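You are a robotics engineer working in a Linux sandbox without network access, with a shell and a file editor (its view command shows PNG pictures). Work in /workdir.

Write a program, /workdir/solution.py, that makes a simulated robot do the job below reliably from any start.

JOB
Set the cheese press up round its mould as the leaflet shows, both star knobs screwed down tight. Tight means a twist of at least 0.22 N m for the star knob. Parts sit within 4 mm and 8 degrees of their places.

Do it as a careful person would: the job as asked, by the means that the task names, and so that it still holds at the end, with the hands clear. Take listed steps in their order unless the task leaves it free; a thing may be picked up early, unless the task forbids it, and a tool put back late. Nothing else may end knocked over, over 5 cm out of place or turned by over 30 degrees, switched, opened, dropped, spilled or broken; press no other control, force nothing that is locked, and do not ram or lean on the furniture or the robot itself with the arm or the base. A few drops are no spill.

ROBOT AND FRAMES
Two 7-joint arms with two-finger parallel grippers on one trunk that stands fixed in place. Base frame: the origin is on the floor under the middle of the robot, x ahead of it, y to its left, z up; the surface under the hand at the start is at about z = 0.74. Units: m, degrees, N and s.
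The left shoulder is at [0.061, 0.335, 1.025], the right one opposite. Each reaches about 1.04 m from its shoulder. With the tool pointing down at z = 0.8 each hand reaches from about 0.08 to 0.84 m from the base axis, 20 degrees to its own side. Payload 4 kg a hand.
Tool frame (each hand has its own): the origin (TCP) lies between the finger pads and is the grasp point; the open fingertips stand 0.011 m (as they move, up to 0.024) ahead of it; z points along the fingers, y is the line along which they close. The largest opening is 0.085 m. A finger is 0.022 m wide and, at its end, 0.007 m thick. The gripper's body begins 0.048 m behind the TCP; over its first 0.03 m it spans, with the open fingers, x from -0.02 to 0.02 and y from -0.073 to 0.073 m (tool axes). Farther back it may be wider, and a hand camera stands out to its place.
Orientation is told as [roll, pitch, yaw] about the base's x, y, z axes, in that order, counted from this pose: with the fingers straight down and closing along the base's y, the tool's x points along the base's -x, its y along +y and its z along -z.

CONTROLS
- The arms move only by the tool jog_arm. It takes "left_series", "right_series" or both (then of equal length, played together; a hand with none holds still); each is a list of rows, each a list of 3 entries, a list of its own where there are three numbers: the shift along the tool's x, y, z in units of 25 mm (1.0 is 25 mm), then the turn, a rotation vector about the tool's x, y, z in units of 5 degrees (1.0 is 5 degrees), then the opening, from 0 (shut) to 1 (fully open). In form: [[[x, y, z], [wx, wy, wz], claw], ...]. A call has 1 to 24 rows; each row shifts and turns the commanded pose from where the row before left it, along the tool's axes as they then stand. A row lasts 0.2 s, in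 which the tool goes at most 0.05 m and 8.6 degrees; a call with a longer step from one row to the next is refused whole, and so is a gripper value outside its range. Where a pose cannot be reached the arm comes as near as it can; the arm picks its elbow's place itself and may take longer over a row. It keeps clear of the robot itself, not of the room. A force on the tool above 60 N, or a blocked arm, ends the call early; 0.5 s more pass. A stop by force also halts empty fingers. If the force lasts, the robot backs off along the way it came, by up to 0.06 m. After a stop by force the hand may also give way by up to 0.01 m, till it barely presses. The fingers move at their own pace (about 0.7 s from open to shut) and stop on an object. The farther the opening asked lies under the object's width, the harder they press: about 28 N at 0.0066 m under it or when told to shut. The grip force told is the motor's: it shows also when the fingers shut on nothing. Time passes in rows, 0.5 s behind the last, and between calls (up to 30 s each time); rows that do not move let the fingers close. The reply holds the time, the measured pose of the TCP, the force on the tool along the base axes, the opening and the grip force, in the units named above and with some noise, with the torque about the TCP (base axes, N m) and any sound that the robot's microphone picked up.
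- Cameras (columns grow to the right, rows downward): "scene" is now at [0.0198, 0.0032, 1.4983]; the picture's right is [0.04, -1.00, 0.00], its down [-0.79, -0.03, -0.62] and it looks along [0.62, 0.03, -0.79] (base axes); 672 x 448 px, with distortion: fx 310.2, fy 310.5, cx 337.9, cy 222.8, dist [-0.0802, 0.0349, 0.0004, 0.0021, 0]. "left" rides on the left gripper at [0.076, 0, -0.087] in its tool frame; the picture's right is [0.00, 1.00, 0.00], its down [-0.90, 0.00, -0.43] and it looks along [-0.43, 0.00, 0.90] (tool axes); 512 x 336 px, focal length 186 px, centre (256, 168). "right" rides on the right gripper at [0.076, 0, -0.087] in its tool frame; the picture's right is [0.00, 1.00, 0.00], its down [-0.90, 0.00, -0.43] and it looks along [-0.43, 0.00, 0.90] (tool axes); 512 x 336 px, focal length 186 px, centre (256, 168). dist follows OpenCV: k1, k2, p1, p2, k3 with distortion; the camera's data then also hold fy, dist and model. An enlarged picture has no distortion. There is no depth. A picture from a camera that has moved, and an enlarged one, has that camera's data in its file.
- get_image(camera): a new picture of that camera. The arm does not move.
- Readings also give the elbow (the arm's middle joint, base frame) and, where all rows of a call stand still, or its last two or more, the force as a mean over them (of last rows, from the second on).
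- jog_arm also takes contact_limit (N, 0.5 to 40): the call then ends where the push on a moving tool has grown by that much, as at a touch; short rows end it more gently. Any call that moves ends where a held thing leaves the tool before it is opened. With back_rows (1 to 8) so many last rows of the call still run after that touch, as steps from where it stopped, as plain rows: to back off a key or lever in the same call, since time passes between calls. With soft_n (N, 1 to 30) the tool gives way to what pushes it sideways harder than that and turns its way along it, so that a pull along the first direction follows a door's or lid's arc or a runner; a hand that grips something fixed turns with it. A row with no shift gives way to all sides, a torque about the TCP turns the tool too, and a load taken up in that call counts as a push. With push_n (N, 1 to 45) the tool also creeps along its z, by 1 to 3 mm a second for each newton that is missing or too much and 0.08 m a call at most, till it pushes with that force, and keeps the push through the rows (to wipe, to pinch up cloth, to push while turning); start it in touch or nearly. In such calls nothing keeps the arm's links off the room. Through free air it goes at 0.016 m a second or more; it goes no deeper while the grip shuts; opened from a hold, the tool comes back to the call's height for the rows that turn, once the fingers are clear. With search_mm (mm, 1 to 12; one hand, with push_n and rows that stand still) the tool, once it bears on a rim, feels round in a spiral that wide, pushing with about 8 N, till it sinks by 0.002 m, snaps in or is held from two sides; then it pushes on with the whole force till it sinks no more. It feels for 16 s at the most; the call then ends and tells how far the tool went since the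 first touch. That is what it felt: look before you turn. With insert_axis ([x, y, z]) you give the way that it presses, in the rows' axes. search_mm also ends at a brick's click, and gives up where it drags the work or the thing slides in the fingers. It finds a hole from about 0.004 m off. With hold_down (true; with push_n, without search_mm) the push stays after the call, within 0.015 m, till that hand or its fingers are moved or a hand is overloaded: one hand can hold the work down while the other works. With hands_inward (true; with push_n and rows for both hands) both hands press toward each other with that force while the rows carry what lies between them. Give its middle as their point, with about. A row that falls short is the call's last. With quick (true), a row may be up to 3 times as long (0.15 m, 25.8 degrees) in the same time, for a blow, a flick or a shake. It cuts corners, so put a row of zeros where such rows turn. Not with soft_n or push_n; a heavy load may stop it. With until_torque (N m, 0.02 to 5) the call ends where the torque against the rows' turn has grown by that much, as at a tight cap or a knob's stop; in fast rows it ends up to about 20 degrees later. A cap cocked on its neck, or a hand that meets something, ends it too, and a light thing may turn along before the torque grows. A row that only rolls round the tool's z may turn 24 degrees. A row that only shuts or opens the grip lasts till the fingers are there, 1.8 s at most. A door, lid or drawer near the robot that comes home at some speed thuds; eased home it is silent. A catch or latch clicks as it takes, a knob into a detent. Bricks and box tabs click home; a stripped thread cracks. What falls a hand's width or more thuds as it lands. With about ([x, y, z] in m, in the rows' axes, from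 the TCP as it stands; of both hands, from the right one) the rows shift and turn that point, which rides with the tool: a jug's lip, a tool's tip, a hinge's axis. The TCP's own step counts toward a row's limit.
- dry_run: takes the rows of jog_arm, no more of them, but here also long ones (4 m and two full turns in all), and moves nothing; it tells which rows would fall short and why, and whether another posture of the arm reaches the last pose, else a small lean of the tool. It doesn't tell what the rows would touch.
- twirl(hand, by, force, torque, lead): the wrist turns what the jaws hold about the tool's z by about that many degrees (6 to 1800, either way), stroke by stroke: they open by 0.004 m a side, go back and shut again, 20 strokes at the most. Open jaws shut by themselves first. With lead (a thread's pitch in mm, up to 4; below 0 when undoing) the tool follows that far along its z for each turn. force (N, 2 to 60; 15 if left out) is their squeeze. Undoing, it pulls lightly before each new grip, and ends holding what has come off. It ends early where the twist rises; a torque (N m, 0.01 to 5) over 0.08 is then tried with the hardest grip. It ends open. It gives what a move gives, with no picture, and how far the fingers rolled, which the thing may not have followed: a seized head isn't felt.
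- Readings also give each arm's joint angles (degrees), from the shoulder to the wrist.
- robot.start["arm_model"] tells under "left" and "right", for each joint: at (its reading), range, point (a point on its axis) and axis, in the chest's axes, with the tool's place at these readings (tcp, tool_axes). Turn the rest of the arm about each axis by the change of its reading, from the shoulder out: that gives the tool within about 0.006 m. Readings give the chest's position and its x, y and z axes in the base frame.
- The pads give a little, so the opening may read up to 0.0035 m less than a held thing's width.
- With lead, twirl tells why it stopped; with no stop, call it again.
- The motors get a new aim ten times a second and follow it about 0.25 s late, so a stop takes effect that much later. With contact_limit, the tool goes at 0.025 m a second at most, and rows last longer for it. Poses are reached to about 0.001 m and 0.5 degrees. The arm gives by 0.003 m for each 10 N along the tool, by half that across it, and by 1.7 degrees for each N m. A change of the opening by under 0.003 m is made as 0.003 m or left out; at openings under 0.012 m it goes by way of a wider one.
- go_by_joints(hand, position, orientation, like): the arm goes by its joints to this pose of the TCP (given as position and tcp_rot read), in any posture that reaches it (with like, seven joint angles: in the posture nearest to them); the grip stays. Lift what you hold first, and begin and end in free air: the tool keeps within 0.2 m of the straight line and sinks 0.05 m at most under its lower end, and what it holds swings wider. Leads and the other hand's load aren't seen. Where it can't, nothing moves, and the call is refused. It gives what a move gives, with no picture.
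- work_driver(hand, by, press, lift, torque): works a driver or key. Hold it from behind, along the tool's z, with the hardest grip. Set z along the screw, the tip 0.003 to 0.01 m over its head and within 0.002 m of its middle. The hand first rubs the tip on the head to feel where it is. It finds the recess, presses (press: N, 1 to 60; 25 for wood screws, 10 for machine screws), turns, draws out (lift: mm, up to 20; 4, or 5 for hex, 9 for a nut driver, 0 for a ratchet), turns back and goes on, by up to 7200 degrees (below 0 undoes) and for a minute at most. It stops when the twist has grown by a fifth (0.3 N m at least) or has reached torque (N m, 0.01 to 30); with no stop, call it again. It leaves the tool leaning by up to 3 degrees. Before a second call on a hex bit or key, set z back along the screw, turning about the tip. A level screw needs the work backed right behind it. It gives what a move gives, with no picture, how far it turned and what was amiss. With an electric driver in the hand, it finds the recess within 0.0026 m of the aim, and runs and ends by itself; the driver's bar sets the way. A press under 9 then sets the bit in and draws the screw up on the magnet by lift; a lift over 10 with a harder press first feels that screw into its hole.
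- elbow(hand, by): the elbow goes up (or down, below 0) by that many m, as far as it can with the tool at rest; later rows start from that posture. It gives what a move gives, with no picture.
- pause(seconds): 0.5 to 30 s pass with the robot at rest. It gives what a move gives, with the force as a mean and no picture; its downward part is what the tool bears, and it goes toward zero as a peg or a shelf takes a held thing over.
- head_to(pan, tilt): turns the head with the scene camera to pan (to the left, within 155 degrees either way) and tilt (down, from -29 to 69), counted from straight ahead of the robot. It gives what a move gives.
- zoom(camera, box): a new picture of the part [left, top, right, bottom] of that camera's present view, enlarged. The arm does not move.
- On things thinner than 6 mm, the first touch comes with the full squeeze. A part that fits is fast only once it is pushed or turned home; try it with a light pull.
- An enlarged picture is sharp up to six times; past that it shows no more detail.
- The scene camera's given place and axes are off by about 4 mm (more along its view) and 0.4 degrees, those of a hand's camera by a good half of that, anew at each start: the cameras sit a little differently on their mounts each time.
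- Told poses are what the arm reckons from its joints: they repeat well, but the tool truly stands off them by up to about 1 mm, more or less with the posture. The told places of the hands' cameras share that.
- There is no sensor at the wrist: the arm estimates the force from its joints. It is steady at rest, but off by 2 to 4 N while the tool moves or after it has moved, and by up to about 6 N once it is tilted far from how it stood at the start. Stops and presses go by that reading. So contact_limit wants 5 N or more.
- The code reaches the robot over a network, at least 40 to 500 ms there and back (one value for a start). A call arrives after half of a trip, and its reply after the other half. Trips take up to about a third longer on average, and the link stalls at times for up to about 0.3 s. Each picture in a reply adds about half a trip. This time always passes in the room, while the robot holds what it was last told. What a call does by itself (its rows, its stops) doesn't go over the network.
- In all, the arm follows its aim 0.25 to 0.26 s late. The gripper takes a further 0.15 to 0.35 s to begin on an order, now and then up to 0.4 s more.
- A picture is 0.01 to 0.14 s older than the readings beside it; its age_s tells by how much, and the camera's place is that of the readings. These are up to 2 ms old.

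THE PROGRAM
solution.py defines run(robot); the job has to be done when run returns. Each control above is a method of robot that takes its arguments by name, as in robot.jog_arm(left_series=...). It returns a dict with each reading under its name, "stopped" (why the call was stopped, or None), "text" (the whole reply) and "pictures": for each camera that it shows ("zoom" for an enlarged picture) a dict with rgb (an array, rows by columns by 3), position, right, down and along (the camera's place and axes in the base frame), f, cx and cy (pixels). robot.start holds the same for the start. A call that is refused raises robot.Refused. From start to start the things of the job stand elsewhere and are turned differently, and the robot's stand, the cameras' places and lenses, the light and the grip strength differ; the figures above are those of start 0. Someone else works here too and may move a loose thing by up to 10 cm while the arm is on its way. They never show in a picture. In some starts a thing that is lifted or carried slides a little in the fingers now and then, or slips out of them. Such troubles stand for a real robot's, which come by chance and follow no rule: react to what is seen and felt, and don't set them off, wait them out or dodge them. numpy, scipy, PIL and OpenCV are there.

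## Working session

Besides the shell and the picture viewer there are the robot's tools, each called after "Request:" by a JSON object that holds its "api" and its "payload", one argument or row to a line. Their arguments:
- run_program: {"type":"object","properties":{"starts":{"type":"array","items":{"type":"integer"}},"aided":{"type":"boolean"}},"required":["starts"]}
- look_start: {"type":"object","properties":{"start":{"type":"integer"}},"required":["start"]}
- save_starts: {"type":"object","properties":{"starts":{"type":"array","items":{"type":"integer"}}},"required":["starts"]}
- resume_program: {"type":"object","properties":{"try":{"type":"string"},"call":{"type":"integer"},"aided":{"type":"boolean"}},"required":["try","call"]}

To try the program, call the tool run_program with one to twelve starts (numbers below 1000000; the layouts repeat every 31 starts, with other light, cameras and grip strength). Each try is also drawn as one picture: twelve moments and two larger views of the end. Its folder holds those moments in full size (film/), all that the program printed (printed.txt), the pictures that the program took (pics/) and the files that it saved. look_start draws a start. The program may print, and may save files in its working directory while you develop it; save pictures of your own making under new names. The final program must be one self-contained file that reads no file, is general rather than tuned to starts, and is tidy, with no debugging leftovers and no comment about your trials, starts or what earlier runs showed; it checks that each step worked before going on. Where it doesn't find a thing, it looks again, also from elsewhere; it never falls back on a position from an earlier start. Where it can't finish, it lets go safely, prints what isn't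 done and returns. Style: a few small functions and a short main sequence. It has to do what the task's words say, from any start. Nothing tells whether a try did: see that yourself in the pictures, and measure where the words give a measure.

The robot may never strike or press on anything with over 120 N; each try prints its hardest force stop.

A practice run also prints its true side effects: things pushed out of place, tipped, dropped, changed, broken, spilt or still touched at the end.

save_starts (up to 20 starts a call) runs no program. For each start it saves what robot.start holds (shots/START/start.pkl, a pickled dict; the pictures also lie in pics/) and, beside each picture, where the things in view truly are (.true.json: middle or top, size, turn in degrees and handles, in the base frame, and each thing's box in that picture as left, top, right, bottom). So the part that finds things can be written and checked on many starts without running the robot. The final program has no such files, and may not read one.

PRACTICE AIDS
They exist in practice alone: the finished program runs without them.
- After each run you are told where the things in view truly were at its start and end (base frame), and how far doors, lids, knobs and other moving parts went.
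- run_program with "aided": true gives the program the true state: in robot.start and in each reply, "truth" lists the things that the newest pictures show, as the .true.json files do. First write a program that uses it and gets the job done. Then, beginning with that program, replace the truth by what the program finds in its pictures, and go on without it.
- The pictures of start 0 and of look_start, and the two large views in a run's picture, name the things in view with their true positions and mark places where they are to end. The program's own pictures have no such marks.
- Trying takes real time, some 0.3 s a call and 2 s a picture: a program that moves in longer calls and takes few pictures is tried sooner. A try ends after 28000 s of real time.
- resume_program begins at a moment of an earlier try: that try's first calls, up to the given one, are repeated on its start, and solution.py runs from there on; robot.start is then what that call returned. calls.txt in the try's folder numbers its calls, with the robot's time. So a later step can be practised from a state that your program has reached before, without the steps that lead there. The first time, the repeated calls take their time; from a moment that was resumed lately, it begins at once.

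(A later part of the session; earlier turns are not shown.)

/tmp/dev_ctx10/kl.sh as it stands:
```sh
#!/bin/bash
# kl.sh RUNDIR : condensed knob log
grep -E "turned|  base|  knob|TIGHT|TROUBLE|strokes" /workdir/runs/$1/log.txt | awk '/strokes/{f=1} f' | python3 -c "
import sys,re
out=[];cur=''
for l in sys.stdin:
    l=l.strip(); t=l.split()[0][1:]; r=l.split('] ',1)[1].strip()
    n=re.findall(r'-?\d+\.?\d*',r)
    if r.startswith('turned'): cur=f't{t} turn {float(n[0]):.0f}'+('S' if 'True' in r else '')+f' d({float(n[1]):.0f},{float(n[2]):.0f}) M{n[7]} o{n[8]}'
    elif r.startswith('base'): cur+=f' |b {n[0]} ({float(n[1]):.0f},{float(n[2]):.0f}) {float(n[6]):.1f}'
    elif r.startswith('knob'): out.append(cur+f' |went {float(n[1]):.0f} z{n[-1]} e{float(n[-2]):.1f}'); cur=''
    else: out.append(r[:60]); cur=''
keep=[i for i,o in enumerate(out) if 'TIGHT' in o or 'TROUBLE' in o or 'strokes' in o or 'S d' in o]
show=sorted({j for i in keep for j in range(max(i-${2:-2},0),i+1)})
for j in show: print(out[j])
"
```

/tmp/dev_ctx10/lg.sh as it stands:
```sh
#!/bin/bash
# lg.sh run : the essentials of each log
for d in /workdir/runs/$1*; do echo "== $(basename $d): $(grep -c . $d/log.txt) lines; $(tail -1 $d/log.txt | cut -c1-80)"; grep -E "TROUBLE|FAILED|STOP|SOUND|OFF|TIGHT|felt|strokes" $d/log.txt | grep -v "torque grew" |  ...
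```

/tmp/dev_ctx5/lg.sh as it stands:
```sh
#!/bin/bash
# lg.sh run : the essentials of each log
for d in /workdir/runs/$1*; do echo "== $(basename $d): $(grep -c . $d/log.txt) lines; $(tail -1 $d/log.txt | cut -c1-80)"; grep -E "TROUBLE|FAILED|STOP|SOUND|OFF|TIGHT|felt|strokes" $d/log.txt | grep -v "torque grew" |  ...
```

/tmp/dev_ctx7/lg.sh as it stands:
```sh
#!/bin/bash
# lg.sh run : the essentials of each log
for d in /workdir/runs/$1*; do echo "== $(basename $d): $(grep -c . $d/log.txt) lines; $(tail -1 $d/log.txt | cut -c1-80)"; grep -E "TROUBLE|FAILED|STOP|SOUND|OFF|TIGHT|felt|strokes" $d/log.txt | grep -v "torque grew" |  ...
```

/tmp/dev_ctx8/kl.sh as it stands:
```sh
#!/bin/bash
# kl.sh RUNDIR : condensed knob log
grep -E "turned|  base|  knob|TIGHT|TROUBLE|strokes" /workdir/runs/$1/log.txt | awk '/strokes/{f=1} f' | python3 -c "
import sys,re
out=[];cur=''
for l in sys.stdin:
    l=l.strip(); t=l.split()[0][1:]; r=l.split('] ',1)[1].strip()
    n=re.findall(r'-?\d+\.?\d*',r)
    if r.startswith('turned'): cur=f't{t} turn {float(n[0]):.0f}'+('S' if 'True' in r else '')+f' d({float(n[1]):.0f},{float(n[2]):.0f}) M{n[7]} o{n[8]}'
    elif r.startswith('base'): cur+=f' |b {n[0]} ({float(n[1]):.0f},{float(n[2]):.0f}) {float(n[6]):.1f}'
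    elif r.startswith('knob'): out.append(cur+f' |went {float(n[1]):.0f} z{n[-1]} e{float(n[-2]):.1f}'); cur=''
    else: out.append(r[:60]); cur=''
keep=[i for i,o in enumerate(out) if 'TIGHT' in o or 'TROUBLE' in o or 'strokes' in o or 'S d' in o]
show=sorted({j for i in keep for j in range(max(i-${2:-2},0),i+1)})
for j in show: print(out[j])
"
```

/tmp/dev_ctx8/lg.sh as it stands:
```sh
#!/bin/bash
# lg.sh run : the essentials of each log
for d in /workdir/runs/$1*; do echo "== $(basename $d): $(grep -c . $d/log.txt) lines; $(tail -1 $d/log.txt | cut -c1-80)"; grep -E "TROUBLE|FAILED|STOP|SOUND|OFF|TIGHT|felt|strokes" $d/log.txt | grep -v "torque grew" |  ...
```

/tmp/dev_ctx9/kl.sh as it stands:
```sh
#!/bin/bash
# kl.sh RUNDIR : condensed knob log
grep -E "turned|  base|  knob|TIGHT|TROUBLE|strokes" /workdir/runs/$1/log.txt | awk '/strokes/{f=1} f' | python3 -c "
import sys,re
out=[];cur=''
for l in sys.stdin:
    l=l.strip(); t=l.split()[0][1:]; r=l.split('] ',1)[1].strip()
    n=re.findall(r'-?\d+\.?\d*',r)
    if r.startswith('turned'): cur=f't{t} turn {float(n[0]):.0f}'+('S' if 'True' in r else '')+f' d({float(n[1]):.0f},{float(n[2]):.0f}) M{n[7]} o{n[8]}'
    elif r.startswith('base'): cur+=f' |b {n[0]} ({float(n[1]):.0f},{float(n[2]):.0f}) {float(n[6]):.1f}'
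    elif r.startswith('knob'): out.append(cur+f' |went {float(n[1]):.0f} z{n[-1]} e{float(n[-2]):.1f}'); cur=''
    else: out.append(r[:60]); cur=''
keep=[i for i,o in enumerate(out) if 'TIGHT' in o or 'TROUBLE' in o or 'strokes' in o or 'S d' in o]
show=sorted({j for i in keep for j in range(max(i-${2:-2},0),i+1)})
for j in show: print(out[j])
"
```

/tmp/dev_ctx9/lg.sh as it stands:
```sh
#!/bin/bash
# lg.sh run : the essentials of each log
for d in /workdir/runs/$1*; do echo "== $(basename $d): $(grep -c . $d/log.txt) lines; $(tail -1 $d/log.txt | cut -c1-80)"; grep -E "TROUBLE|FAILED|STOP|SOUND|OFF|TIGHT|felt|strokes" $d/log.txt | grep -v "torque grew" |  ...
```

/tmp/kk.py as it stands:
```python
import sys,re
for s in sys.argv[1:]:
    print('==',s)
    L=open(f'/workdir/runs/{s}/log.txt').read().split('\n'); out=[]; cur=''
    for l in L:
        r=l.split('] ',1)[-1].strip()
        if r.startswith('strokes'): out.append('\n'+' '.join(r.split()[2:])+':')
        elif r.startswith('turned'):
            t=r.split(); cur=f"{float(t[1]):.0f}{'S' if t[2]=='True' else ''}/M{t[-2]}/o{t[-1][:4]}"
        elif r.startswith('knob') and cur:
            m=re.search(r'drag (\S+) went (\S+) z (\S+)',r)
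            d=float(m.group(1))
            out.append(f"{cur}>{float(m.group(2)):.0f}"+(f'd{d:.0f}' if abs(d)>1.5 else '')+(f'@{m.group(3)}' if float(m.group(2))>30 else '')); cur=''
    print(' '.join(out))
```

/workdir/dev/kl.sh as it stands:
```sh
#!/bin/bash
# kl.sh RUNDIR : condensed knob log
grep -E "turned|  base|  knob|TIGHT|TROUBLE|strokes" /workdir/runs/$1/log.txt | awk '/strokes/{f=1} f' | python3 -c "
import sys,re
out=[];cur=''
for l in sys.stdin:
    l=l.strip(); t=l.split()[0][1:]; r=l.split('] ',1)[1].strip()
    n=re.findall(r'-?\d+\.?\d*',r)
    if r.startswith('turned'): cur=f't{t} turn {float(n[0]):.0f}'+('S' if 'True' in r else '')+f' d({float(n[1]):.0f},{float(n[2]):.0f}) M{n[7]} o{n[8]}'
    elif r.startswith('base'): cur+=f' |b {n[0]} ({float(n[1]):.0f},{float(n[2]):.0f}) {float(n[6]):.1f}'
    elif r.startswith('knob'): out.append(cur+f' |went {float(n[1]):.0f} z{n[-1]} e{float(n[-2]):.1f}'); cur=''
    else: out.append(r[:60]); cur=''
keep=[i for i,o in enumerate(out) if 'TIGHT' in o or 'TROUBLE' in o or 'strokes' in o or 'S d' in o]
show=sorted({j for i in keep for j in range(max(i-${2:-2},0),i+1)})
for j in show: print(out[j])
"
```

```bash
cd /workdir/runs; for d in 031* 032* 036_start16 036_start21 036_start23; do x=$(grep -E "TIGHT [0-9]" $d/log.txt | awk '{printf "%s ", $6}'); [ -n "$x" ] && echo "$d $x $(grep -E '^\[.*knob .* z ' $d/log.txt | awk '{d+=$(NF-4)} END {printf "drag %.0f", d}')"; done; python3 /tmp/kk.py 036_start23 036_start21 | cut -c1-1500; bash ../dev/lg.sh 036 | grep -v "strokes\|TIGHT [0-9t]\|TIGHT pre\|TIGHT JOB"
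```

```text
031_start124 56.46 170.99 -1.20 0.59  drag 0
031_start125 0.08 170.96 -0.80  drag 0
031_start126 17.08 170.17 0.28  drag 0
031_start127 57.77 171.30 -0.05  drag 0
031_start128 89.06 171.58 1.28  drag 0
031_start129 94.93 1.81 171.52 -0.06  drag 0
031_start130 72.68 171.98 0.29  drag 0
031_start131 54.26 170.60 0.26  drag 0
031_start132 53.86 170.60 -0.06  drag 0
031_start133 73.58 0.80 -0.10  drag 0
031_start134 68.97 171.09 -0.28  drag 0
031_start135 81.15 171.40 0.27  drag 0
032_start157 70.23 170.84 0.61  drag 5
032_start161 87.72 171.96 0.91  drag 22
032_start163 54.23 171.74 1.26  drag 5
032_start164 74.38 171.87 -0.00  drag -1
032_start166 21.70 171.56 0.35  drag 3
036_start16 69.67 168.86 -0.08  drag 9
036_start21 79.93 170.66 0.08  drag 1
036_start23 1072.80 171.19 0.54  drag 13
== 036_start23

left 0.00 118.46 270: 270/M-0.14/o33.6>271@163.06 270/M0.04/o33.6>270@162.12 270/M0.19/o33.6>271@161.18 270/M0.06/o33.6>269@160.25 270/M0.22/o33.6>270@159.31 270/M0.01/o33.6>270@158.37 270/M0.03/o33.6>271@157.43 254/M0.13/o33.6>253@156.55 
left 22.00 13.50 90: 90/M0.17/o34.0>90@163.69 90/M0.04/o32.9>90@163.38 90/M-0.06/o34.0>90@163.06 90/M0.20/o32.9>90@162.75 90/M0.07/o34.0>89@162.44 90/M0.11/o32.4>91@162.13 90/M0.17/o34.0>90@161.82 90/M0.17/o32.4>90@161.50 90/M0.28/o34.0>89@161.20 90/M0.04/o32.4>90@160.88 90/M0.26/o34.0>89@160.57 90/M0.29/o32.4>89@160.26 90/M0.20/o33.6>82@159.98 90/M0.19/o32.4>62@159.77 8/M0.12/o33.6>25 14/M0.01/o33.6>15 14/M0.04/o33.6>14 14/M0.06/o33.6>13 14/M0.07/o33.6>14 14/M0.26/o33.6>14 14/M0.00/o34.0>14 14/M0.07/o34.0>15 14/M-0.04/o34.0>14 14/M0.27/o34.0>14 14/M0.14/o34.0>14 14/M0.34/o34.0>14 14/M0.09/o33.1>14 14/M0.16/o33.1>15 14/M0.27/o32.9>15 14/M0.14/o32.9>15 14/M0.05/o32.4>15 14/M0.35/o32.4>14 14/M0.19/o33.6>14 14/M-0.02/o33.6>15 14/M0.16/o33.6>14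 14/M0.23/o33.6>14 14/M0.25/o33.6>14 14/M0.09/o33.6>14 14/M0.25/o33.6>14 14/M0.24/o33.6>15 14/M0.19/o33.6>14 14/M0.28/o33.6>14 14/M0.21/o33.6>14 14/M0.11/o33.6>14 14/M-0.06/o32.4>13 14/M0.07/o32.4>15 14/M0.34/o32.4>14 14/M0.20/o32.4>14 14/M0.06/o32.4>14 14/M0.24/o32.4>14 14/M0.06/o33.6>13 14/M0.22/o33.6>14 14/M0.14/o33.6>14 14/M0.20/o33.6>14 14/M0.19/o33.6>14 14/M0.13/o33.6>14 14/M0.10/o34.0>14 14/M0.28/o34.0>14 14/M0.11/o33.6>14 14/M0.23/o33.6>14 14/M0.28/o33.6>14 14/M0.20/o33.6>14 14/M0.25/o32.4>14 14/M0.23/o32.4>14 14/M0.37/o32.4>14 14/M0.12/o32.4>14 14/M0.24/o32.4>14 14/M0.22/o32.4>13 14/M0.14/o33.6>13 14/M0.22/o33.6>14 14/M0.24/o33.6>14 14/M0.11/o33.6>13 14/M0.27/o33.6>14 14/M0.32/o33.6>14 14/M0.10/o34.0>14 14/M0.19/o34.0>13 14/M0.39/o
left 0.00 120.63 270: 8/M0.33/o33.6>8 14/M0.32/o33.6>14 14/M0.12/o33.6>14 14/M0.16/o33.6>14 14/M0.22/o33.6>14 14/M0.31/o33.6>14 14/M0.26/o33.6>14 14/M0.19/o33.6>14 14/M0.29/o33.6>14 14/M0.33/o33.6>14 14/M0.36/o33.6>13 14/M0.47/o33.6>15 13/M0.38/o33.6>11 14/M0.17/o33.6>0 8/M0.21/o32.9>0 4S/M0.20/o32.4>-0 
left 0.00 105.86 270: 8/M0.24/o33.1>0 7/M0.55/o32.4>0 2S/M0.15/o32.9>-1 1S/M0.27/o32.9>1
== 036_start21

left 22.00 29.69 90: 90/M0.01/o33.1>89@163.69 90/M0.02/o33.6>90@163.38 90/M0.00/o32.9>89@163.07 90/M-0.07/o34.0>90@162.76 90/M-0.04/o32.9>89@162.45 90/M-0.03/o34.0>90@162.13 90/M0.10/o32.4>90@161.82 90/M0.10/o34.0>90@161.51 90/M-0.01/o32.4>90@161.20 90/M0.07/o34.0>90@160.89 90/M0.07/o32.4>90@160.57 90/M0.09/o34.0>90@160.26 90/M0.01/o32.4>90@159.95 90/M-0.08/o34.0>91@159.63 90/M0.05/o32.4>91@159.32 90/M0.02/o34.0>91@159.00 90/M0.00/o32.4>91@158.69 90/M0.00/o34.0>90@158.37 90/M-0.01/o32.4>92@158.06 90/M0.03/o34.0>91d-2@157.74 90/M0.12/o32.4>91@157.42 90/M0.07/o34.0>90@157.11 90/M0.09/o32.4>90@156.80 71/M-0.02/o34.0>71@156.55 
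right 33.00 58.33 90: 90/M0.18/o33.1>90@163.69 90/M0.14/o33.6>89@163.38 90/M0.14/o32.9>87@163.08 90/M0.07/o34.0>89@162.77 90/M0.15/o32.4>89@162.46 90/M0.21/o34.0>89@162.15 90/M0.11/o32.4>89@161.84 90/M0.03/o34.0>89@161.53 90/M0.05/o32.4>90@161.22 90/M0.03/o34.0>89@160.91 90/M0.13/o32.4>90@160.60 90/M0.10/o34.0>90@160.29 90/M0.28/o32.4>90@159.98 90/M0.08/o34.0>89@159.66 90/M0.17/o32.4>90@159.35 90/M0.13/o34.0>89@159.04 90/M0.04/o32.4>90@158.73 90/M-0.07/o34.0>89@158.42 90/M0.17/o32.4>90@158.11 90/M0.16/o34.0>89@157.80 90/M0.19/o32.9>90@157.49 90/M0.18/o34.0>89@157.18 90/M0.16/o32.9>90@156.87 90/M0.13/o34.0>88@156.56 8/M0.22/o32.9>7 14/M0.38/o32.9>14 14/M0.26/o32.9>14 14/M0.34/o32.9>14 14/M0.45/o32.9>14 14/M0.26/o32.9>14 7S/M0.14/o32.4>3 1S/M0.24/o32.4>-1d2 
left 22.00 15.73 90: 8/M0.11/o33.6>8 14/M0.10/o33.6>14 14/M0.01/o33.6>14 14/M0.17/o33.6>14 14/M0.04/o33.6>13 14/M0.09/o33.6>14 14/M-0.01/o34.0>13 14/M-0.04/o34.0>14 13/M0.03/o34.0>13 14/M0.01/o34.0>13 14/M0.26/o34.0>13 14/M0.12/o34.0>14 14/M0.07/o33.6>13 4S/M-0.14/o34.0>-0 4S/M-0.15/o34.0>1 
right 22.00 59.17 90: 8/M0.27/o32.9>2 4S/M0.08/o32.4>-1 1S/M0.11/o32.4>-1
== 036_start12: 324 lines; [1841 r4418 c404] DONE
400 STOP left  row 14 : contact [582. -14. 931.7] [-0.7 -0.9 -3.5]
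411 STOP left  row 2 : it sank and bears again, or is held from two sides; the commanded [581.4 -15.6 873. ] [-0.3 1.5 2.4]
411 felt [-0.68 -1.57 0.11 -0.11 -0.28 0.25] [-0.3 1.5 2.4] [-0.09 -0.39 0.13]
== 036_start13: 456 lines; [2049 r4985 c507] DONE
411 STOP right  row 20 : contact [ 739.6 -135.4 910.6] [-3.1 -0.4 -0.8]
421 STOP right  row 2 : it sank and bears again, or is held from two sides; the commande [ 737.6 -134.3 874.6] [-2.8 -0.7 -0.9]
421 felt [-1.28 1.47 -0.01 -0.02 -0.22 0.27] [-2.8 -0.7 -0.9] [ 0.15 -0.4 -0.3 ]
519 TROUBLE the spring cup is not where it was expected
1375 OFF right [-3.9 0.73 -0.32 -0. 0. -0.05] [ 6.4 54.3 -25.6 48.3 2.9 67.1 54.1] []
1378 OFF right [ 3.3 -1.6 1.2 -0.1 -0.36 0.05] [ 6.4 54.5 -25.5 47.7 3. 67.3 54.4] []
1390 OFF right [-4.06 2.05 -0.91 -0.12 0.32 -0.14] [ 6.7 54.7 -25.5 47.7 3.1 67.6 53.8] []
1394 OFF right [ 3.3 -2.6 0.6 -0.1 -0.36 -0.15] [ 6.6 54.7 -25.4 47.3 3.2 67.6 53.9] []
1407 OFF right [-4.38 2.73 -0.5 -0.19 0.44 0.3 ] [ 6.9 54.8 -25.7 47.3 3.1 68.1 54.1] []
1410 OFF right [ 3.4 -2.4 2.1 -0. -0.38 0.05] [ 6.8 54.9 -25.6 46.7 3.2 68.3 54.3] []
1424 OFF right [-3.78 1.96 -2.29 0.1 0.36 0.2 ] [ 6.6 54.9 -25.9 47.8 3.1 67.4 54.1] []
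1427 OFF right [ 3. -2.2 1.7 0.05 -0.21 -0.38] [ 6.5 54.8 -25.8 47.5 3.1 67.4 53.9] []
1439 OFF right [-3.16 2.92 -0.96 -0.39 0.18 0.26] [ 36. 47. 13.5 50.7 4.7 66.4 -40.6] []
1622 OFF right [-2.78 -2.17 1.01 -0.44 0.01 -0.14] [ 27.4 54.4 20.7 44.7 5.6 79.6 -82.6] []
1668 OFF right [-3.67 5.07 -0.28 -0.2 0.02 -0.07] [-14.6 57.6 -44.4 48.8 15.8 76.1 70.1] []
1671 OFF right [ 2.6 -1.1 2.2 0.05 -0.47 -0.29] [-14.7 57.5 -44.4 48.7 15.8 75.7 70. ] []
1679 OFF right [ 0.08 -4.38 1.54 -0.07 -0.34 0.44] [ 25.6 52.4 15.2 48.3 10.3 77.1 -84.3] []
1690 OFF right [-4.05 5.29 -3.69 0.17 0.63 -0.11] [-14.3 57.8 -42.8 48.4 14.2 76.3 70.9] []
1694 OFF right [ 2.8 -1.3 2.3 0.07 -0.29 -0.31] [-14.3 57.7 -42.8 48. 14.1 76.3 70.8] []
1698 OFF right [-0.47 -3.44 -0.74 -0.07 -0.12 0.25] [ 0.6 38.8 -15.3 77. 13.3 43.6 -6.6] []
1706 OFF right [-1.67 3.78 -0.78 0.01 0.41 -0.03] [ 0.7 38.6 -15.4 77.2 13.1 44. -6.7] []
1710 OFF right [ 0.7 -4. 0.9 -0.25 -0.16 -0.11] [ 0.5 38.5 -15.2 77.2 13.2 44. -6.6] []
1719 OFF right [-1.08 4.7 -0.65 0.35 0.33 0.12] [ 4.7 38.2 -11.1 77.3 13.4 44. -15.5] []
1722 OFF right [ 0.1 -4.6 0.7 -0.46 -0.04 -0.38] [ 4.7 38.1 -10.7 77.3 13.7 44.2 -15.7] []
1731 OFF right [ 0.42 3.93 -0.51 -0.09 0.01 -0. ] [ 12.2 38.7 -3.1 75.6 14.5 46.3 -31.4] []
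1734 OFF right [-0.6 -3.8 0. 0.11 0.08 0.14] [ 11.6 38.5 -3.3 75.8 14.4 46.2 -30.7] []
== 036_start14: 409 lines; [2042 r4655 c460] DONE
102 STOP left  row 9 : contact [609.7 95.1 805. ] [-2.2 -0.1 -0.7]
371 STOP left  row 20 : contact [654.8 65.3 911. ] [ 0.7 -1.2 0.4]
378 STOP left  row 2 : it sank and bears again, or is held from two sides; the commanded [655.8 66.8 875.4] [-1.1 -1.4 0.7]
378 felt [ 0.65 1.67 1.39 0.43 0.31 -0.59] [-1.1 -1.4 0.7] [ 0.16 -0.09 0.07]
560 STOP right  row 11 : contact [653.8 -22.7 945.1] [ 0.3 -2.9 0.1]
571 STOP right  row 11 : contact [653.3 -23. 944.2] [-0.7 -3.3 -0.2]
580 STOP right  row 2 : it sank and bears again, or is held from two sides; the commande [653.7 -23.3 883. ] [ 0.2 -2.7 1.6]
580 felt [ 0.23 -1.12 -4.67 0.08 0.22 -0.11] [ 0.2 -2.7 1.6] [0.22 0. 0.15]
801 OFF right [ 0.68 0.07 4.29 0.47 -0.25 -0.08] [33. 53. 1.9 46.9 -4.1 68. 12.1] []
804 OFF right [-1.1 -0.3 -3.6 -0.63 0.1 -0.08] [33.3 52.8 2.1 44.1 -3.7 71.4 11.7] []
816 OFF right [ 0.72 0.57 4.17 0.17 -0.02 -0.06] [32.9 53.5 1.7 45.7 -3.9 69.4 11.9] []
822 OFF right [-1.05 -0.69 -4.4 -0.11 0.12 -0.08] [32.8 52.5 1.7 39.3 -3.8 76.8 11.5] []
== 036_start15: 337 lines; [1855 r4210 c411] DONE
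119 STOP left  row 9 : contact [622.7 28.8 804.1] [1.2 0.3 2.8]
1644 OFF right [ 3.09 -1.79 -1.18 -0.28 0.15 -0.47] [ 13.8 40.6 -22.1 65.3 14.8 76.9 98.5] []
== 036_start16: 352 lines; [1769 r3759 c443] DONE
825 OFF left [ 4.42 -3.19 -1.88 -0.52 -0.87 0.1 ] [ 45.9 40.4 -5.6 105.7 7.3 33.3 -56.3] []
829 OFF left [-3.5 2.88 -7.2 0.5 0.7 0. ] [ 45.1 35.7 -6.6 104.1 6.2 40.4 -55.3] []
1247 OFF right [-0.71 3.75 1.31 0.36 0.2 -0.08] [ 40.2 50.5 16.8 48.7 -13.4 82.3 -102.4] []
1259 OFF right [ 0.99 -5.76 -1.28 -0.68 -0.17 -0.26] [ 26.7 51.5 -19.3 48.8 15.8 81.9 62.4] []
== 036_start17: 358 lines; [1932 r4530 c456] DONE
26 OFF right [-2.8 1.13 -2.01 0.01 0.16 -0.03] [ -1. 35.6 -45.3 79.6 29.1 62.4 70. ] []
683 TROUBLE the spring is not where it was expected
1743 OFF right [ 2.51 -1.97 -1.65 0.13 -0.19 0.26] [-34. 7.4 12.5 98.7 -1.9 74. 106.6] []
== 036_start18: 354 lines; [1840 r4192 c454]     resync [-0.1   0.1   1.8   0.14  0.04  0.2 ]
25 OFF left [ 2.79 1.19 -1.72 0.32 0.29 0.56] [ -0.5 31.6 -47.1 87. 28.7 59.1 65.3] []
682 OFF left [-2.9 -1.4 -1.8 -0.14 0.04 0.4 ] [-18.7 8. 34.9 98.8 -4.7 74.9 114.2] []
== 036_start19: 453 lines; [2314 r5400 c572] DONE
156 STOP right  row 4 : the held thing left the tool; the commanded pose is now the meas [ 833.9 -219.3 897. ] [ 1. -1.8 -0.8]
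156 TROUBLE the mould slipped out
500 OFF left [ 0.69 -0.5 3.79 -0.04 0.08 0.06] [ 10.6 56.4 -13.2 49.4 -0.4 71.4 72.6] []
506 OFF left [-1.07 0.48 -3.72 0. 0.08 -0.02] [ 10.8 54.4 -13.4 44.9 -0.5 77.8 71.8] []
== 036_start20: 397 lines; [1980 r4699 c486] DONE
== 036_start21: 440 lines; [2099 r4416 c529] DONE
773 STOP right  row 8 : contact [729.5 -11. 929.6] [-0.2 -0.3 1.1]
784 STOP right  row 8 : contact [729.8 -10.7 929.5] [-0.4 -0.5 2.6]
787 STOP right  row 2 : it sank and bears again, or is held from two sides; the commande [730.6 -10.3 918.6] [ 0.3 -0.3 2.2]
787 felt [ 1. 0.5 1.56 0.12 -0.31 0.05] [ 0.3 -0.3 2.2] [ 0.1 -0.01 0.19]
885 OFF left [-1.31 -2.42 2.5 -0.21 -0.24 -0.4 ] [18. 46.6 2.3 76.4 -2.2 56.7 45.2] []
993 SOUND ['heard: thud']
993 STOP right  row 13 : the held thing left the tool; the commanded pose is now the mea [ 728. -164.4 941.3] [-0.2 -0.9 -0.5]
993 TROUBLE the knob slipped out
1402 OFF left [-1.3 3.42 0.07 -0.03 -0.11 0.12] [ 6.7 48.6 -15. 57.2 -4.8 59.3 46.9] []
== 036_start22: 362 lines; [1953 r4531 c448] DONE
442 STOP left  row 19 : contact [587.9 77.9 908.9] [-1.2 1.8 -1.4]
463 OFF left [ -4.8 0.5 -28.1 0.52 -0.72 1.51] [ 24.5 46.1 -15.7 71.3 26.3 67.1 71. ] []
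463 felt [-4.2 0.78 -6.7 0.3 -0.86 1.44] [4.8 5.1 6. ] [-0.22 -0.06 -0.02]
469 OFF left [-3.48 -2.28 -4.43 0.01 0.44 -0.59] [ 24.4 43.5 -16.7 67.5 25.1 73.4 73.5] []
== 036_start23: 576 lines; [2640 r5647 c708]     resync [-1.2  -1.2   0.1   0.26  0.15  0.1 ]
86 STOP left  row 4 : the held thing left the tool; the commanded pose is now the measu [479.4 327.8 876.4] [0.8 0.8 0. ]
86 TROUBLE the tray slipped out
474 STOP left  row 20 : contact [684.3 91.3 909.5] [-0.4 1.1 1.1]
485 STOP left  row 2 : it sank and bears again, or is held from two sides; the commanded [683.2 91.6 874. ] [1.7 0.5 1.1]
485 felt [-1.14 0.04 0.37 0.01 -1.04 0.24] [1.7 0.5 1.1] [ 0.06 -0.32 0.23]
706 SOUND ['heard: thud']
706 STOP left  row 11 : the held thing left the tool; the commanded pose is now the meas [677.8 283.5 931.5] [0.4 2.6 1.9]
706 TROUBLE the spring slipped out
829 OFF right [ 1.43 -3.36 -2.3 -0.07 0.27 -0.4 ] [ 3.3 56.3 -2.4 56.6 2.2 67.4 54.2] []
927 STOP right  row 11 : contact [681.2 85.7 929.5] [-0.9 -1.3 0.5]
938 STOP right  row 9 : contact [682. 85.5 929.2] [ 0.3 -1.2 -1.1]
957 OFF right [ -0.3 2.4 -11. -0.41 -0.25 -1.38] [ 26.7 53.5 -14.8 50.8 10.2 55.8 5.7] []
957 felt [-0.27 2.17 -0.88 -0.57 -0.05 -1.33] [-2.3 -5.9 6.9] [0.32 0.02 0.02]
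963 OFF right [-0.94 1.56 -5.73 0.48 -0.09 1.41] [ 26.5 51.8 -15.8 46.2 9.5 61.7 7.6] []
983 TROUBLE the pin does not sit right
1549 OFF left [ 0.07 3.94 -0.08 0.41 -0.11 0.05] [ 45.1 47.3 23.1 59.8 -1.3 59.4 -44.3] []
1552 OFF left [-0.4 -4.2 0.8 -0.41 0.11 -0.35] [ 45. 47.3 22.8 59.6 -1.5 59.3 -44.1] []
1566 OFF left [ 1.64 5.01 -1.07 -0.09 -0.02 -0.04] [ 46.8 47.5 27.5 60.7 -5.8 58.7 -41.4] []
1569 OFF left [-0.6 -4.6 1.3 -0.31 -0.28 -0.15] [ 47.1 47.5 27.5 60.7 -5.9 58.5 -41.7] []
1582 OFF left [ 0.71 5.97 -1.16 0.38 -0.01 0.05] [ 47.4 47.2 27.8 61.6 -5.3 58.5 -41.9] []
1585 OFF left [-0.7 -5.6 1.2 -0.32 0.13 -0.01] [ 47.4 47.4 27.6 60.8 -5.6 59.1 -42.1] []
1597 OFF left [ 0.67 6.2 -0.95 0.45 0.11 0.19] [ 47.4 46.9 27.5 62.2 -4.9 58.4 -42.2] []
1601 OFF left [-0.5 -5.7 1.6 -0.49 -0.32 -0.33] [ 47.7 46.8 27.3 62.2 -5. 58. -42.3] []
1614 OFF left [ 1.4 6.81 -0.97 0.47 0.42 0.43] [ 47.5 46.8 27.7 62.5 -5.1 58.6 -42.2] []
1617 OFF left [-1.4 -6. 1.5 -0.43 -0.21 -0.39] [ 47.8 46.6 27.5 62.5 -5.3 58.3 -42.2] []
1630 OFF left [ 1.51 6.48 -0.75 0.41 -0.11 0.35] [ 47.8 46.1 27.7 64.1 -4.7 57.2 -42.4] []
```

```bash
cd /workdir/runs; awk -F'[][ ]' '$2>=1360 && $2<=1412' 036_start13/log.txt | cut -c1-150; awk '$1>=1366 && $1<=1396' 036_start13/joints.txt; echo; awk -F'[][ ]' '$2>=1590 && $2<=1620' 036_start23/log.txt | cut -c1-150; awk '$1>=1590 && $1<=1620' 036_start23/joints.txt
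```

```text
[1365 r3064 c394] turned 90.10 False [-0.56  0.07  0.98] [ 1.4 -1.2  0.1] 0.10 32.30
[1367 r3076 c397]   knob 0.65 [-0.21  0.13  0.84] 0.53 drag -0.23 went 90.58 z 156.23
[1374 r3079 c397]     LAG right [-3.9   0.83 -1.32 -0.    0.   -0.05] [-2.  -1.4 -1. ]
[1375 r3080 c397]     OFF right [-3.9   0.73 -0.32 -0.    0.   -0.05] [  6.4  54.3 -25.6  48.3   2.9  67.1  54.1] []
[1377 r3086 c397]     LAG right [ 3.3  -1.6   1.2  -0.   -0.38  0.05] [ 3.1 -2.6  0.3]
[1378 r3090 c397]     OFF right [ 3.3  -1.6   1.2  -0.1  -0.36  0.05] [  6.4  54.5 -25.5  47.7   3.   67.3  54.4] []
[1381 r3112 c397] turned 89.65 False [0.05 0.27 0.89] [ 3.3 -0.9  1.6] -0.07 34.00
[1383 r3122 c399]   knob 0.65 [-0.04  0.38  0.5 ] 0.51 drag -0.07 went 89.09 z 155.93
[1389 r3127 c399]     LAG right [-3.86  1.85 -0.71 -0.12  0.32 -0.04] [-2.3 -0.7  0. ]
[1390 r3128 c399]     OFF right [-4.06  2.05 -0.91 -0.12  0.32 -0.14] [  6.7  54.7 -25.5  47.7   3.1  67.6  53.8] []
[1392 r3134 c399]     LAG right [ 3.3  -2.6   0.6  -0.07 -0.27 -0.11] [ 1.9 -1.4  0.9]
[1394 r3140 c399]     OFF right [ 3.3  -2.6   0.6  -0.1  -0.36 -0.15] [  6.6  54.7 -25.4  47.3   3.2  67.6  53.9] []
[1397 r3163 c399] turned 89.79 False [-0.71  0.78 -0.6 ] [ 0.3 -2.4  1.4] 0.07 32.80
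[1400 r3175 c402]   knob 0.64 [-0.69  1.23  0.53] 0.46 drag -1.38 went 91.39 z 155.61
[1406 r3180 c402]     LAG right [-3.98  2.43 -0.3  -0.1   0.41  0.4 ] [-2.2  0.1 -0.3]
[1407 r3181 c402]     OFF right [-4.38  2.73 -0.5  -0.19  0.44  0.3 ] [  6.9  54.8 -25.7  47.3   3.1  68.1  54.1] []
[1409 r3187 c402]     LAG right [ 3.5  -2.4   2.2  -0.   -0.38  0.05] [ 1.2 -1.6  2.6]
[1410 r3191 c402]     OFF right [ 3.4  -2.4   2.1  -0.   -0.38  0.05] [  6.8  54.9 -25.6  46.7   3.2  68.3  54.3] []
1367 right jog_arm [36, 49, 15, 55, 4, 61, -45] el [321, -144, 1298] at [709, -42, 939] tw -16 lean 22
1374 right jog_arm [6, 54, -26, 48, 3, 67, 54] el [399, -298, 1272] at [707, -47, 937] tw 75 lean 22
1375 right jog_arm [6, 54, -26, 48, 3, 67, 54] el [399, -298, 1272] at [707, -47, 938] tw 75 lean 22
1377 right jog_arm [6, 54, -26, 48, 3, 67, 54] el [399, -298, 1272] at [711, -48, 939] tw 75 lean 22
1378 right jog_arm [6, 54, -26, 48, 3, 67, 54] el [399, -298, 1272] at [711, -48, 939] tw 75 lean 22
1381 right jog_arm [36, 49, 15, 55, 4, 61, -45] el [321, -144, 1298] at [708, -42, 939] tw -15 lean 22
1383 right jog_arm [36, 49, 15, 55, 4, 61, -45] el [321, -144, 1298] at [708, -42, 939] tw -15 lean 22
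1389 right jog_arm [7, 55, -26, 48, 3, 68, 54] el [400, -296, 1270] at [707, -45, 937] tw 75 lean 22
1390 right jog_arm [7, 55, -26, 48, 3, 68, 54] el [400, -296, 1270] at [707, -45, 937] tw 74 lean 22
1392 right jog_arm [7, 55, -25, 47, 3, 68, 54] el [400, -297, 1270] at [710, -48, 938] tw 74 lean 22
1394 right jog_arm [7, 55, -25, 47, 3, 68, 54] el [400, -296, 1270] at [710, -48, 938] tw 74 lean 22

[1590 r3218 c449]   knob 0.64 [-2.66  0.77  0.06] 0.55 drag 0.91 went 88.78 z 160.26
[1596 r3225 c449]     LAG left [ 0.87  6.2  -1.05  0.54  0.13  0.23] [-0.9  0.2  1.4]
[1597 r3228 c449]     OFF left [ 0.67  6.2  -0.95  0.45  0.11  0.19] [ 47.4  46.9  27.5  62.2  -4.9  58.4 -42.2] []
[1600 r3236 c449]     LAG left [-0.5  -5.7   1.6  -0.49 -0.32 -0.33] [ 0.3 -4.6  3.5]
[1601 r3239 c449]     OFF left [-0.5  -5.7   1.6  -0.49 -0.32 -0.33] [ 47.7  46.8  27.3  62.2  -5.   58.  -42.3] []
[1605 r3255 c449] turned 89.84 False [-1.93 -0.38  0.96] [-0.9 -6.8  3.4] 0.20 33.60
[1607 r3263 c451]   knob 0.64 [-2.73  0.89  0.1 ] 0.58 drag 0.91 went 81.85 z 159.98
[1613 r3273 c451]     LAG left [ 1.6   6.91 -0.97  0.47  0.42  0.43] [ 0.  -1.1  2.5]
[1614 r3276 c451]     OFF left [ 1.4   6.81 -0.97  0.47  0.42  0.43] [ 47.5  46.8  27.7  62.5  -5.1  58.6 -42.2] []
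[1616 r3284 c451]     LAG left [-1.4  -6.    1.5  -0.52 -0.23 -0.42] [ 1.7 -6.7  2.2]
[1617 r3288 c451]     OFF left [-1.4  -6.    1.5  -0.43 -0.21 -0.39] [ 47.8  46.6  27.5  62.5  -5.3  58.3 -42.2] []
1590 left jog_arm [13, 49, -14, 57, -8, 63, 58] el [367, 263, 1304] at [667, 12, 942] tw -76 lean 22
1596 left jog_arm [47, 47, 28, 62, -5, 59, -42] el [274, 106, 1310] at [664, 14, 941] tw 14 lean 22
1597 left jog_arm [47, 47, 28, 62, -5, 58, -42] el [274, 107, 1310] at [664, 14, 941] tw 14 lean 22
1600 left jog_arm [48, 47, 27, 62, -5, 58, -42] el [272, 106, 1311] at [663, 9, 943] tw 13 lean 22
1601 left jog_arm [48, 47, 27, 62, -5, 58, -42] el [272, 106, 1311] at [663, 9, 943] tw 13 lean 22
1605 left jog_arm [14, 48, -14, 57, -8, 63, 58] el [365, 262, 1306] at [664, 13, 943] tw -76 lean 22
1607 left jog_arm [14, 48, -14, 57, -8, 63, 58] el [365, 262, 1307] at [665, 13, 942] tw -76 lean 22
1613 left jog_arm [48, 47, 28, 62, -5, 59, -42] el [273, 107, 1311] at [662, 16, 941] tw 14 lean 22
1614 left jog_arm [48, 47, 28, 62, -5, 59, -42] el [273, 107, 1311] at [662, 16, 941] tw 14 lean 22
1616 left jog_arm [48, 47, 28, 62, -5, 58, -42] el [271, 106, 1312] at [660, 10, 942] tw 14 lean 22
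1617 left jog_arm [48, 47, 28, 62, -5, 58, -42] el [271, 106, 1312] at [660, 10, 942] tw 14 lean 22
```

```bash
cd /workdir/runs; python3 /tmp/kk.py 031_start129 031_start133 2>&1 | tail -12 | cut -c1-900; bash ../dev/kl.sh 031_start129 4 | tail -42 | cut -c1-120
```

```text
== 031_start129
Traceback (most recent call last):
  File "/tmp/kk.py", line 12, in <module>
    d=float(m.group(1))
            ^^^^^^^
AttributeError: 'NoneType' object has no attribute 'group'
t1642 turn 150 d(-1,0) M-0.07 o32.40 |b 0.79 (-1,0) 0.4 |went 148 z157.76 e0.3
t1657 turn 150 d(1,-0) M0.01 o32.40 |b 0.76 (-0,0) 0.1 |went 144 z157.26 e0.3
t1674 turn 150 d(-0,-0) M-0.19 o32.40 |b 0.78 (-0,0) 0.2 |went 144 z156.76 e0.4
t1689 turn 58 d(1,-0) M-0.15 o33.10 |b 0.70 (-0,-0) -0.1 |went 57 z156.56 e0.7
strokes 9.52 left 33.00 15.60 90
t2052 turn 14 d(-0,0) M-0.01 o33.10 |b 0.74 (0,-0) -0.1 |went 14 z156.43 e0.6
t2062 turn 14 d(0,0) M-0.10 o33.10 |b 0.71 (0,-0) -0.2 |went 14 z156.38 e0.5
t2072 turn 14 d(0,0) M-0.03 o33.10 |b 0.70 (0,0) -0.1 |went 14 z156.34 e0.4
t2083 turn 14 d(1,0) M0.30 o33.10 |b 0.58 (0,-0) -0.2 |went 14 z156.29 e0.5
t2096 turn 12S d(-1,0) M-0.31 o32.90 |b 0.82 (-1,-0) -0.3 |went 12 z156.25 e0.4
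t2107 turn 0S d(0,0) M-0.13 o32.90 |b 0.82 (-0,-0) 0.1 |went 0 z156.25 e0.5
t2118 turn 8 d(0,0) M-0.01 o32.90 |b 0.38 (-3,1) 2.8 |went 10 z156.21 e0.4
t2127 turn 3S d(-0,1) M-0.19 o33.10 |b 0.34 (4,-0) -2.9 |went -3 z156.22 e0.3
t2136 turn 0S d(0,-0) M-0.05 o33.10 |b 0.34 (-1,0) 0.2 |went -1 z156.23 e0.6
TIGHT 0 94.93
strokes 7.84 left 12.00 24.65 90
 |b 0.30 (-2,0) -7.5 |went -29 z156.66 e0.9
TROUBLE the knob is not where it was
strokes 8.16 left 22.00 31.30 90
 |b 0.70 (-0,-0) 0.0 |went -5 z156.57 e1.1
strokes 8.68 right 22.00 78.08 90
 |b 0.78 (1,-0) -0.1 |went 0 z156.23 e-0.1
t2223 turn 7 d(0,-0) M0.15 o32.40 |b 0.77 (-0,0) -0.1 |went 2 z156.22 e-0.3
t2232 turn 1S d(0,0) M-0.19 o32.40 |b 0.78 (-0,-0) -0.1 |went -1 z156.23 e-0.2
t2241 turn 7 d(0,-0) M0.26 o33.10 |b 0.81 (-0,0) -0.1 |went 1 z156.22 e-0.3
t2251 turn 7 d(0,1) M0.17 o34.00 |b 0.80 (-0,-0) -0.1 |went -0 z156.22 e-0.3
TIGHT 0 1.81
strokes 8.73 left 22.00 35.49 90
t2388 turn 14 d(0,0) M-0.02 o32.40 |b 0.63 (0,-0) -0.3 |went 13 z156.07 e1.0
t2399 turn 13 d(1,0) M0.16 o32.40 |b 0.65 (1,0) -0.1 |went 13 z156.02 e0.7
t2409 turn 14 d(0,0) M0.11 o32.40 |b 0.70 (0,-0) 0.1 |went 13 z155.98 e0.8
t2421 turn 13 d(-0,-0) M0.36 o32.40 |b 0.71 (-0,-1) 0.1 |went 4 z155.96 e1.0
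t2430 turn 2S d(-0,0) M-0.09 o32.40 |b 0.65 (0,0) -0.1 |went -1 z155.97 e1.0
t2439 turn 5S d(1,-1) M-0.03 o32.90 |b 0.64 (-2,-0) -2.0 |went 1 z155.96 e0.8
TIGHT 1 171.52
strokes 8.37 left 22.00 13.79 90
 |b 0.71 (-0,-0) -0.0 |went 0 z156.22 e0.8
t2459 turn 8 d(-1,0) M0.08 o33.60 |b 0.70 (0,1) -0.0 |went 0 z156.22 e0.5
t2468 turn 8 d(0,-0) M-0.10 o32.90 |b 0.71 (0,-0) 0.0 |went 0 z156.22 e0.8
t2477 turn 3S d(0,0) M-0.20 o32.40 |b 0.72 (-0,-0) 0.1 |went -1 z156.22 e0.6
t2485 turn 3S d(0,0) M-0.02 o32.90 |b 0.71 (-0,0) -0.0 |went 1 z156.22 e0.5
TIGHT 2 -0.06
```

```bash
cd /workdir/runs; awk -F'[][ ]' '$2>=790 && $2<=830' 036_start14/log.txt | cut -c1-150; awk '$1>=790 && $1<=830' 036_start14/joints.txt; echo; awk -F'[][ ]' '$2>=480 && $2<=510' 036_start19/log.txt | cut -c1-150; awk '$1>=490 && $1<=510' 036_start19/joints.txt; grep -h -A1 "LAG" 036*/log.txt | grep -c LAG; grep -h OFF 036*/log.txt | wc -l
```

```text
[791 r1549 c242] held pin steady [(0.59, [0.2, -0.0, 0.1, 0.2, 0.1, -0.1]), (0.61, [-0.1, 0.0, 0.5, 0.3, 0.2, 0.0]), (0.57, [-0.9, 0.1, 1.5, 0.3, 0.5,
[791 r1557 c243]   base 0.66 [-0.45  0.05  0.    0.   -0.    0.44] 8
[791 r1560 c244] host pale bar 0.49 [ 0.06 -0.16  0.   -0.   -0.   -0.  ] [-0.06  0.35 96.5 ]
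[797 r1562 c244] above [-0.12 -0.53  1.49  0.4  -0.18 -0.08]
[800 r1571 c244]     LAG right [ 0.58 -0.13  4.29  0.47 -0.25 -0.08] [-1.1 -2.7  5.8]
[801 r1575 c244]     OFF right [ 0.68  0.07  4.29  0.47 -0.25 -0.08] [33.  53.   1.9 46.9 -4.1 68.  12.1] []
[801 r1575 c244] lowered [ 0.68  0.07  3.09  0.47 -0.25 -0.08] [ 0.2 -2.4  0.2] [-0.5 -2.4  5.7] [ 0.14 -0.12  0.03]
[803 r1579 c244]     LAG right [-1.2  -0.3  -3.8  -0.7   0.17  0.02] [ 0.4 -1.1  0.3]
[804 r1580 c244]     OFF right [-1.1  -0.3  -3.6  -0.63  0.1  -0.08] [33.3 52.8  2.1 44.1 -3.7 71.4 11.7] []
[806 r1586 c245] held pin steady [(0.62, [0.0, -0.0, 0.0, -0.2, 0.2, 0.1]), (0.61, [-0.0, -0.0, 0.0, -0.2, 0.3, -0.0]), (0.62, [0.0, -0.0, -0.0, -0.2,
[806 r1592 c247]   base 0.64 [-0.14 -0.33  0.    0.   -0.   -0.  ] 8
[806 r1595 c247] host pale bar 0.64 [-0.78 -0.48  0.   -0.   -0.   -0.  ] [-0.56  1.11 96.5 ]
[811 r1597 c247] above [ 0.52  0.37 -0.23  0.38  0.04  0.38]
[814 r1607 c247]     LAG right [ 0.82  0.57  4.17  0.1   0.05 -0.06] [ 0.6 -1.1  6. ]
[816 r1611 c247]     OFF right [ 0.72  0.57  4.17  0.17 -0.02 -0.06] [32.9 53.5  1.7 45.7 -3.9 69.4 11.9] []
[816 r1611 c247] lowered [ 0.72  0.57  2.97  0.17 -0.02 -0.06] [-1.  -1.7  1.2] [ 0.6 -0.9  5.8] [0.14 0.04 0.12]
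[820 r1617 c247]     LAG right [-1.05 -0.59 -4.4  -0.11  0.12  0.02] [ 1.1 -1.2  0.1]
[822 r1618 c247]     OFF right [-1.05 -0.69 -4.4  -0.11  0.12 -0.08] [32.8 52.5  1.7 39.3 -3.8 76.8 11.5] []
[830 r1623 c248]     resync [ 2.7  -1.8  -0.9   0.05  0.09 -0.1 ]
791 right jog_arm [33, 48, 2, 51, -4, 69, 13] el [326, -167, 1307] at [637, 45, 958] tw 43 lean 12
797 right jog_arm [33, 53, 2, 45, -4, 70, 12] el [343, -152, 1280] at [653, 61, 934] tw 43 lean 12
800 right jog_arm [33, 53, 2, 47, -4, 68, 12] el [345, -151, 1278] at [654, 62, 922] tw 43 lean 12
801 right jog_arm [33, 53, 2, 47, -4, 68, 12] el [345, -152, 1278] at [654, 62, 922] tw 43 lean 12
803 right jog_arm [33, 53, 2, 44, -4, 72, 12] el [343, -150, 1279] at [653, 61, 938] tw 43 lean 12
804 right jog_arm [33, 53, 2, 44, -4, 71, 12] el [343, -151, 1279] at [653, 61, 938] tw 43 lean 12
806 right jog_arm [32, 48, 1, 50, -4, 70, 13] el [329, -166, 1303] at [637, 46, 956] tw 43 lean 12
811 right jog_arm [33, 53, 2, 45, -4, 71, 12] el [346, -153, 1278] at [653, 61, 933] tw 43 lean 12
814 right jog_arm [33, 54, 2, 46, -4, 69, 12] el [347, -151, 1275] at [653, 61, 922] tw 43 lean 12
816 right jog_arm [33, 54, 2, 46, -4, 69, 12] el [347, -151, 1275] at [653, 61, 922] tw 43 lean 12
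818 right jog_arm [33, 54, 2, 45, -4, 70, 12] el [348, -150, 1274] at [653, 62, 922] tw 43 lean 12
820 right jog_arm [33, 52, 2, 39, -4, 77, 12] el [344, -153, 1281] at [652, 61, 967] tw 43 lean 12
822 right jog_arm [33, 52, 2, 39, -4, 77, 12] el [344, -153, 1281] at [652, 61, 967] tw 43 lean 12
827 right jog_arm [-15, 6, 9, 104, -4, 70, 82] el [99, -346, 1443] at [382, -452, 1030] tw 56 lean 3
830 right jog_arm [-32, 8, 19, 97, -3, 75, 112] el [110, -368, 1441] at [303, -602, 1049] tw 60 lean 0

[481 r893 c156] grip pale bar 28.10 [-3.1  1.6 -0.6] [ 0.22  0.06 -0.26  0.1   0.2  -0.04]
[485 r905 c157] held pale bar steady [(0.77, [0.2, 0.0, 0.2, 0.0, 0.1, 0.0]), (0.8, [-0.2, 0.0, 0.7, 0.1, 0.9, 0.0]), (0.8, [-0.1, 0.0, 0.7, 0.1, 0.8,
[485 r911 c159]   base 0.62 [ 0.25  0.51  0.    0.   -0.01 -0.22] 8
[491 r916 c159] above [ 0.19  0.1   0.49 -0.04  0.17  0.04]
[498 r927 c159]     LAG left [ 0.49 -0.3   3.79 -0.04  0.08  0.06] [-3.5  2.5  4.9]
[500 r930 c159]     OFF left [ 0.69 -0.5   3.79 -0.04  0.08  0.06] [ 10.6  56.4 -13.2  49.4  -0.4  71.4  72.6] []
[500 r930 c159] lowered [ 0.69 -0.5   2.89 -0.04  0.08  0.06] [-2.8  2.1  0.2] [-3.   2.2  4.9] [-0.18 -0.25  0.08]
[505 r936 c159]     LAG left [-1.07  0.38 -3.72  0.    0.08 -0.02] [-2.1  1.4 -1.6]
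[506 r937 c159]     OFF left [-1.07  0.48 -3.72  0.    0.08 -0.02] [ 10.8  54.4 -13.4  44.9  -0.5  77.8  71.8] []
491 left jog_arm [11, 54, -13, 41, -1, 82, 72] el [393, 270, 1274] at [685, 93, 950] tw -90 lean 12
496 left jog_arm [11, 56, -13, 49, 0, 72, 72] el [403, 272, 1261] at [685, 93, 884] tw -90 lean 12
498 left jog_arm [11, 56, -13, 49, 0, 72, 73] el [405, 271, 1259] at [685, 93, 877] tw -90 lean 12
500 left jog_arm [11, 56, -13, 49, 0, 71, 73] el [405, 271, 1259] at [686, 93, 877] tw -90 lean 12
502 left jog_arm [11, 56, -13, 49, 0, 72, 73] el [405, 271, 1259] at [686, 93, 877] tw -90 lean 12
505 left jog_arm [11, 54, -13, 45, 0, 78, 72] el [396, 271, 1271] at [685, 93, 924] tw -90 lean 12
506 left jog_arm [11, 54, -13, 45, 0, 78, 72] el [396, 271, 1271] at [685, 93, 924] tw -90 lean 12
508 left jog_arm [15, 37, -12, 68, 9, 60, 74] el [308, 271, 1360] at [654, 102, 980] tw -100 lean 15
60
55
```

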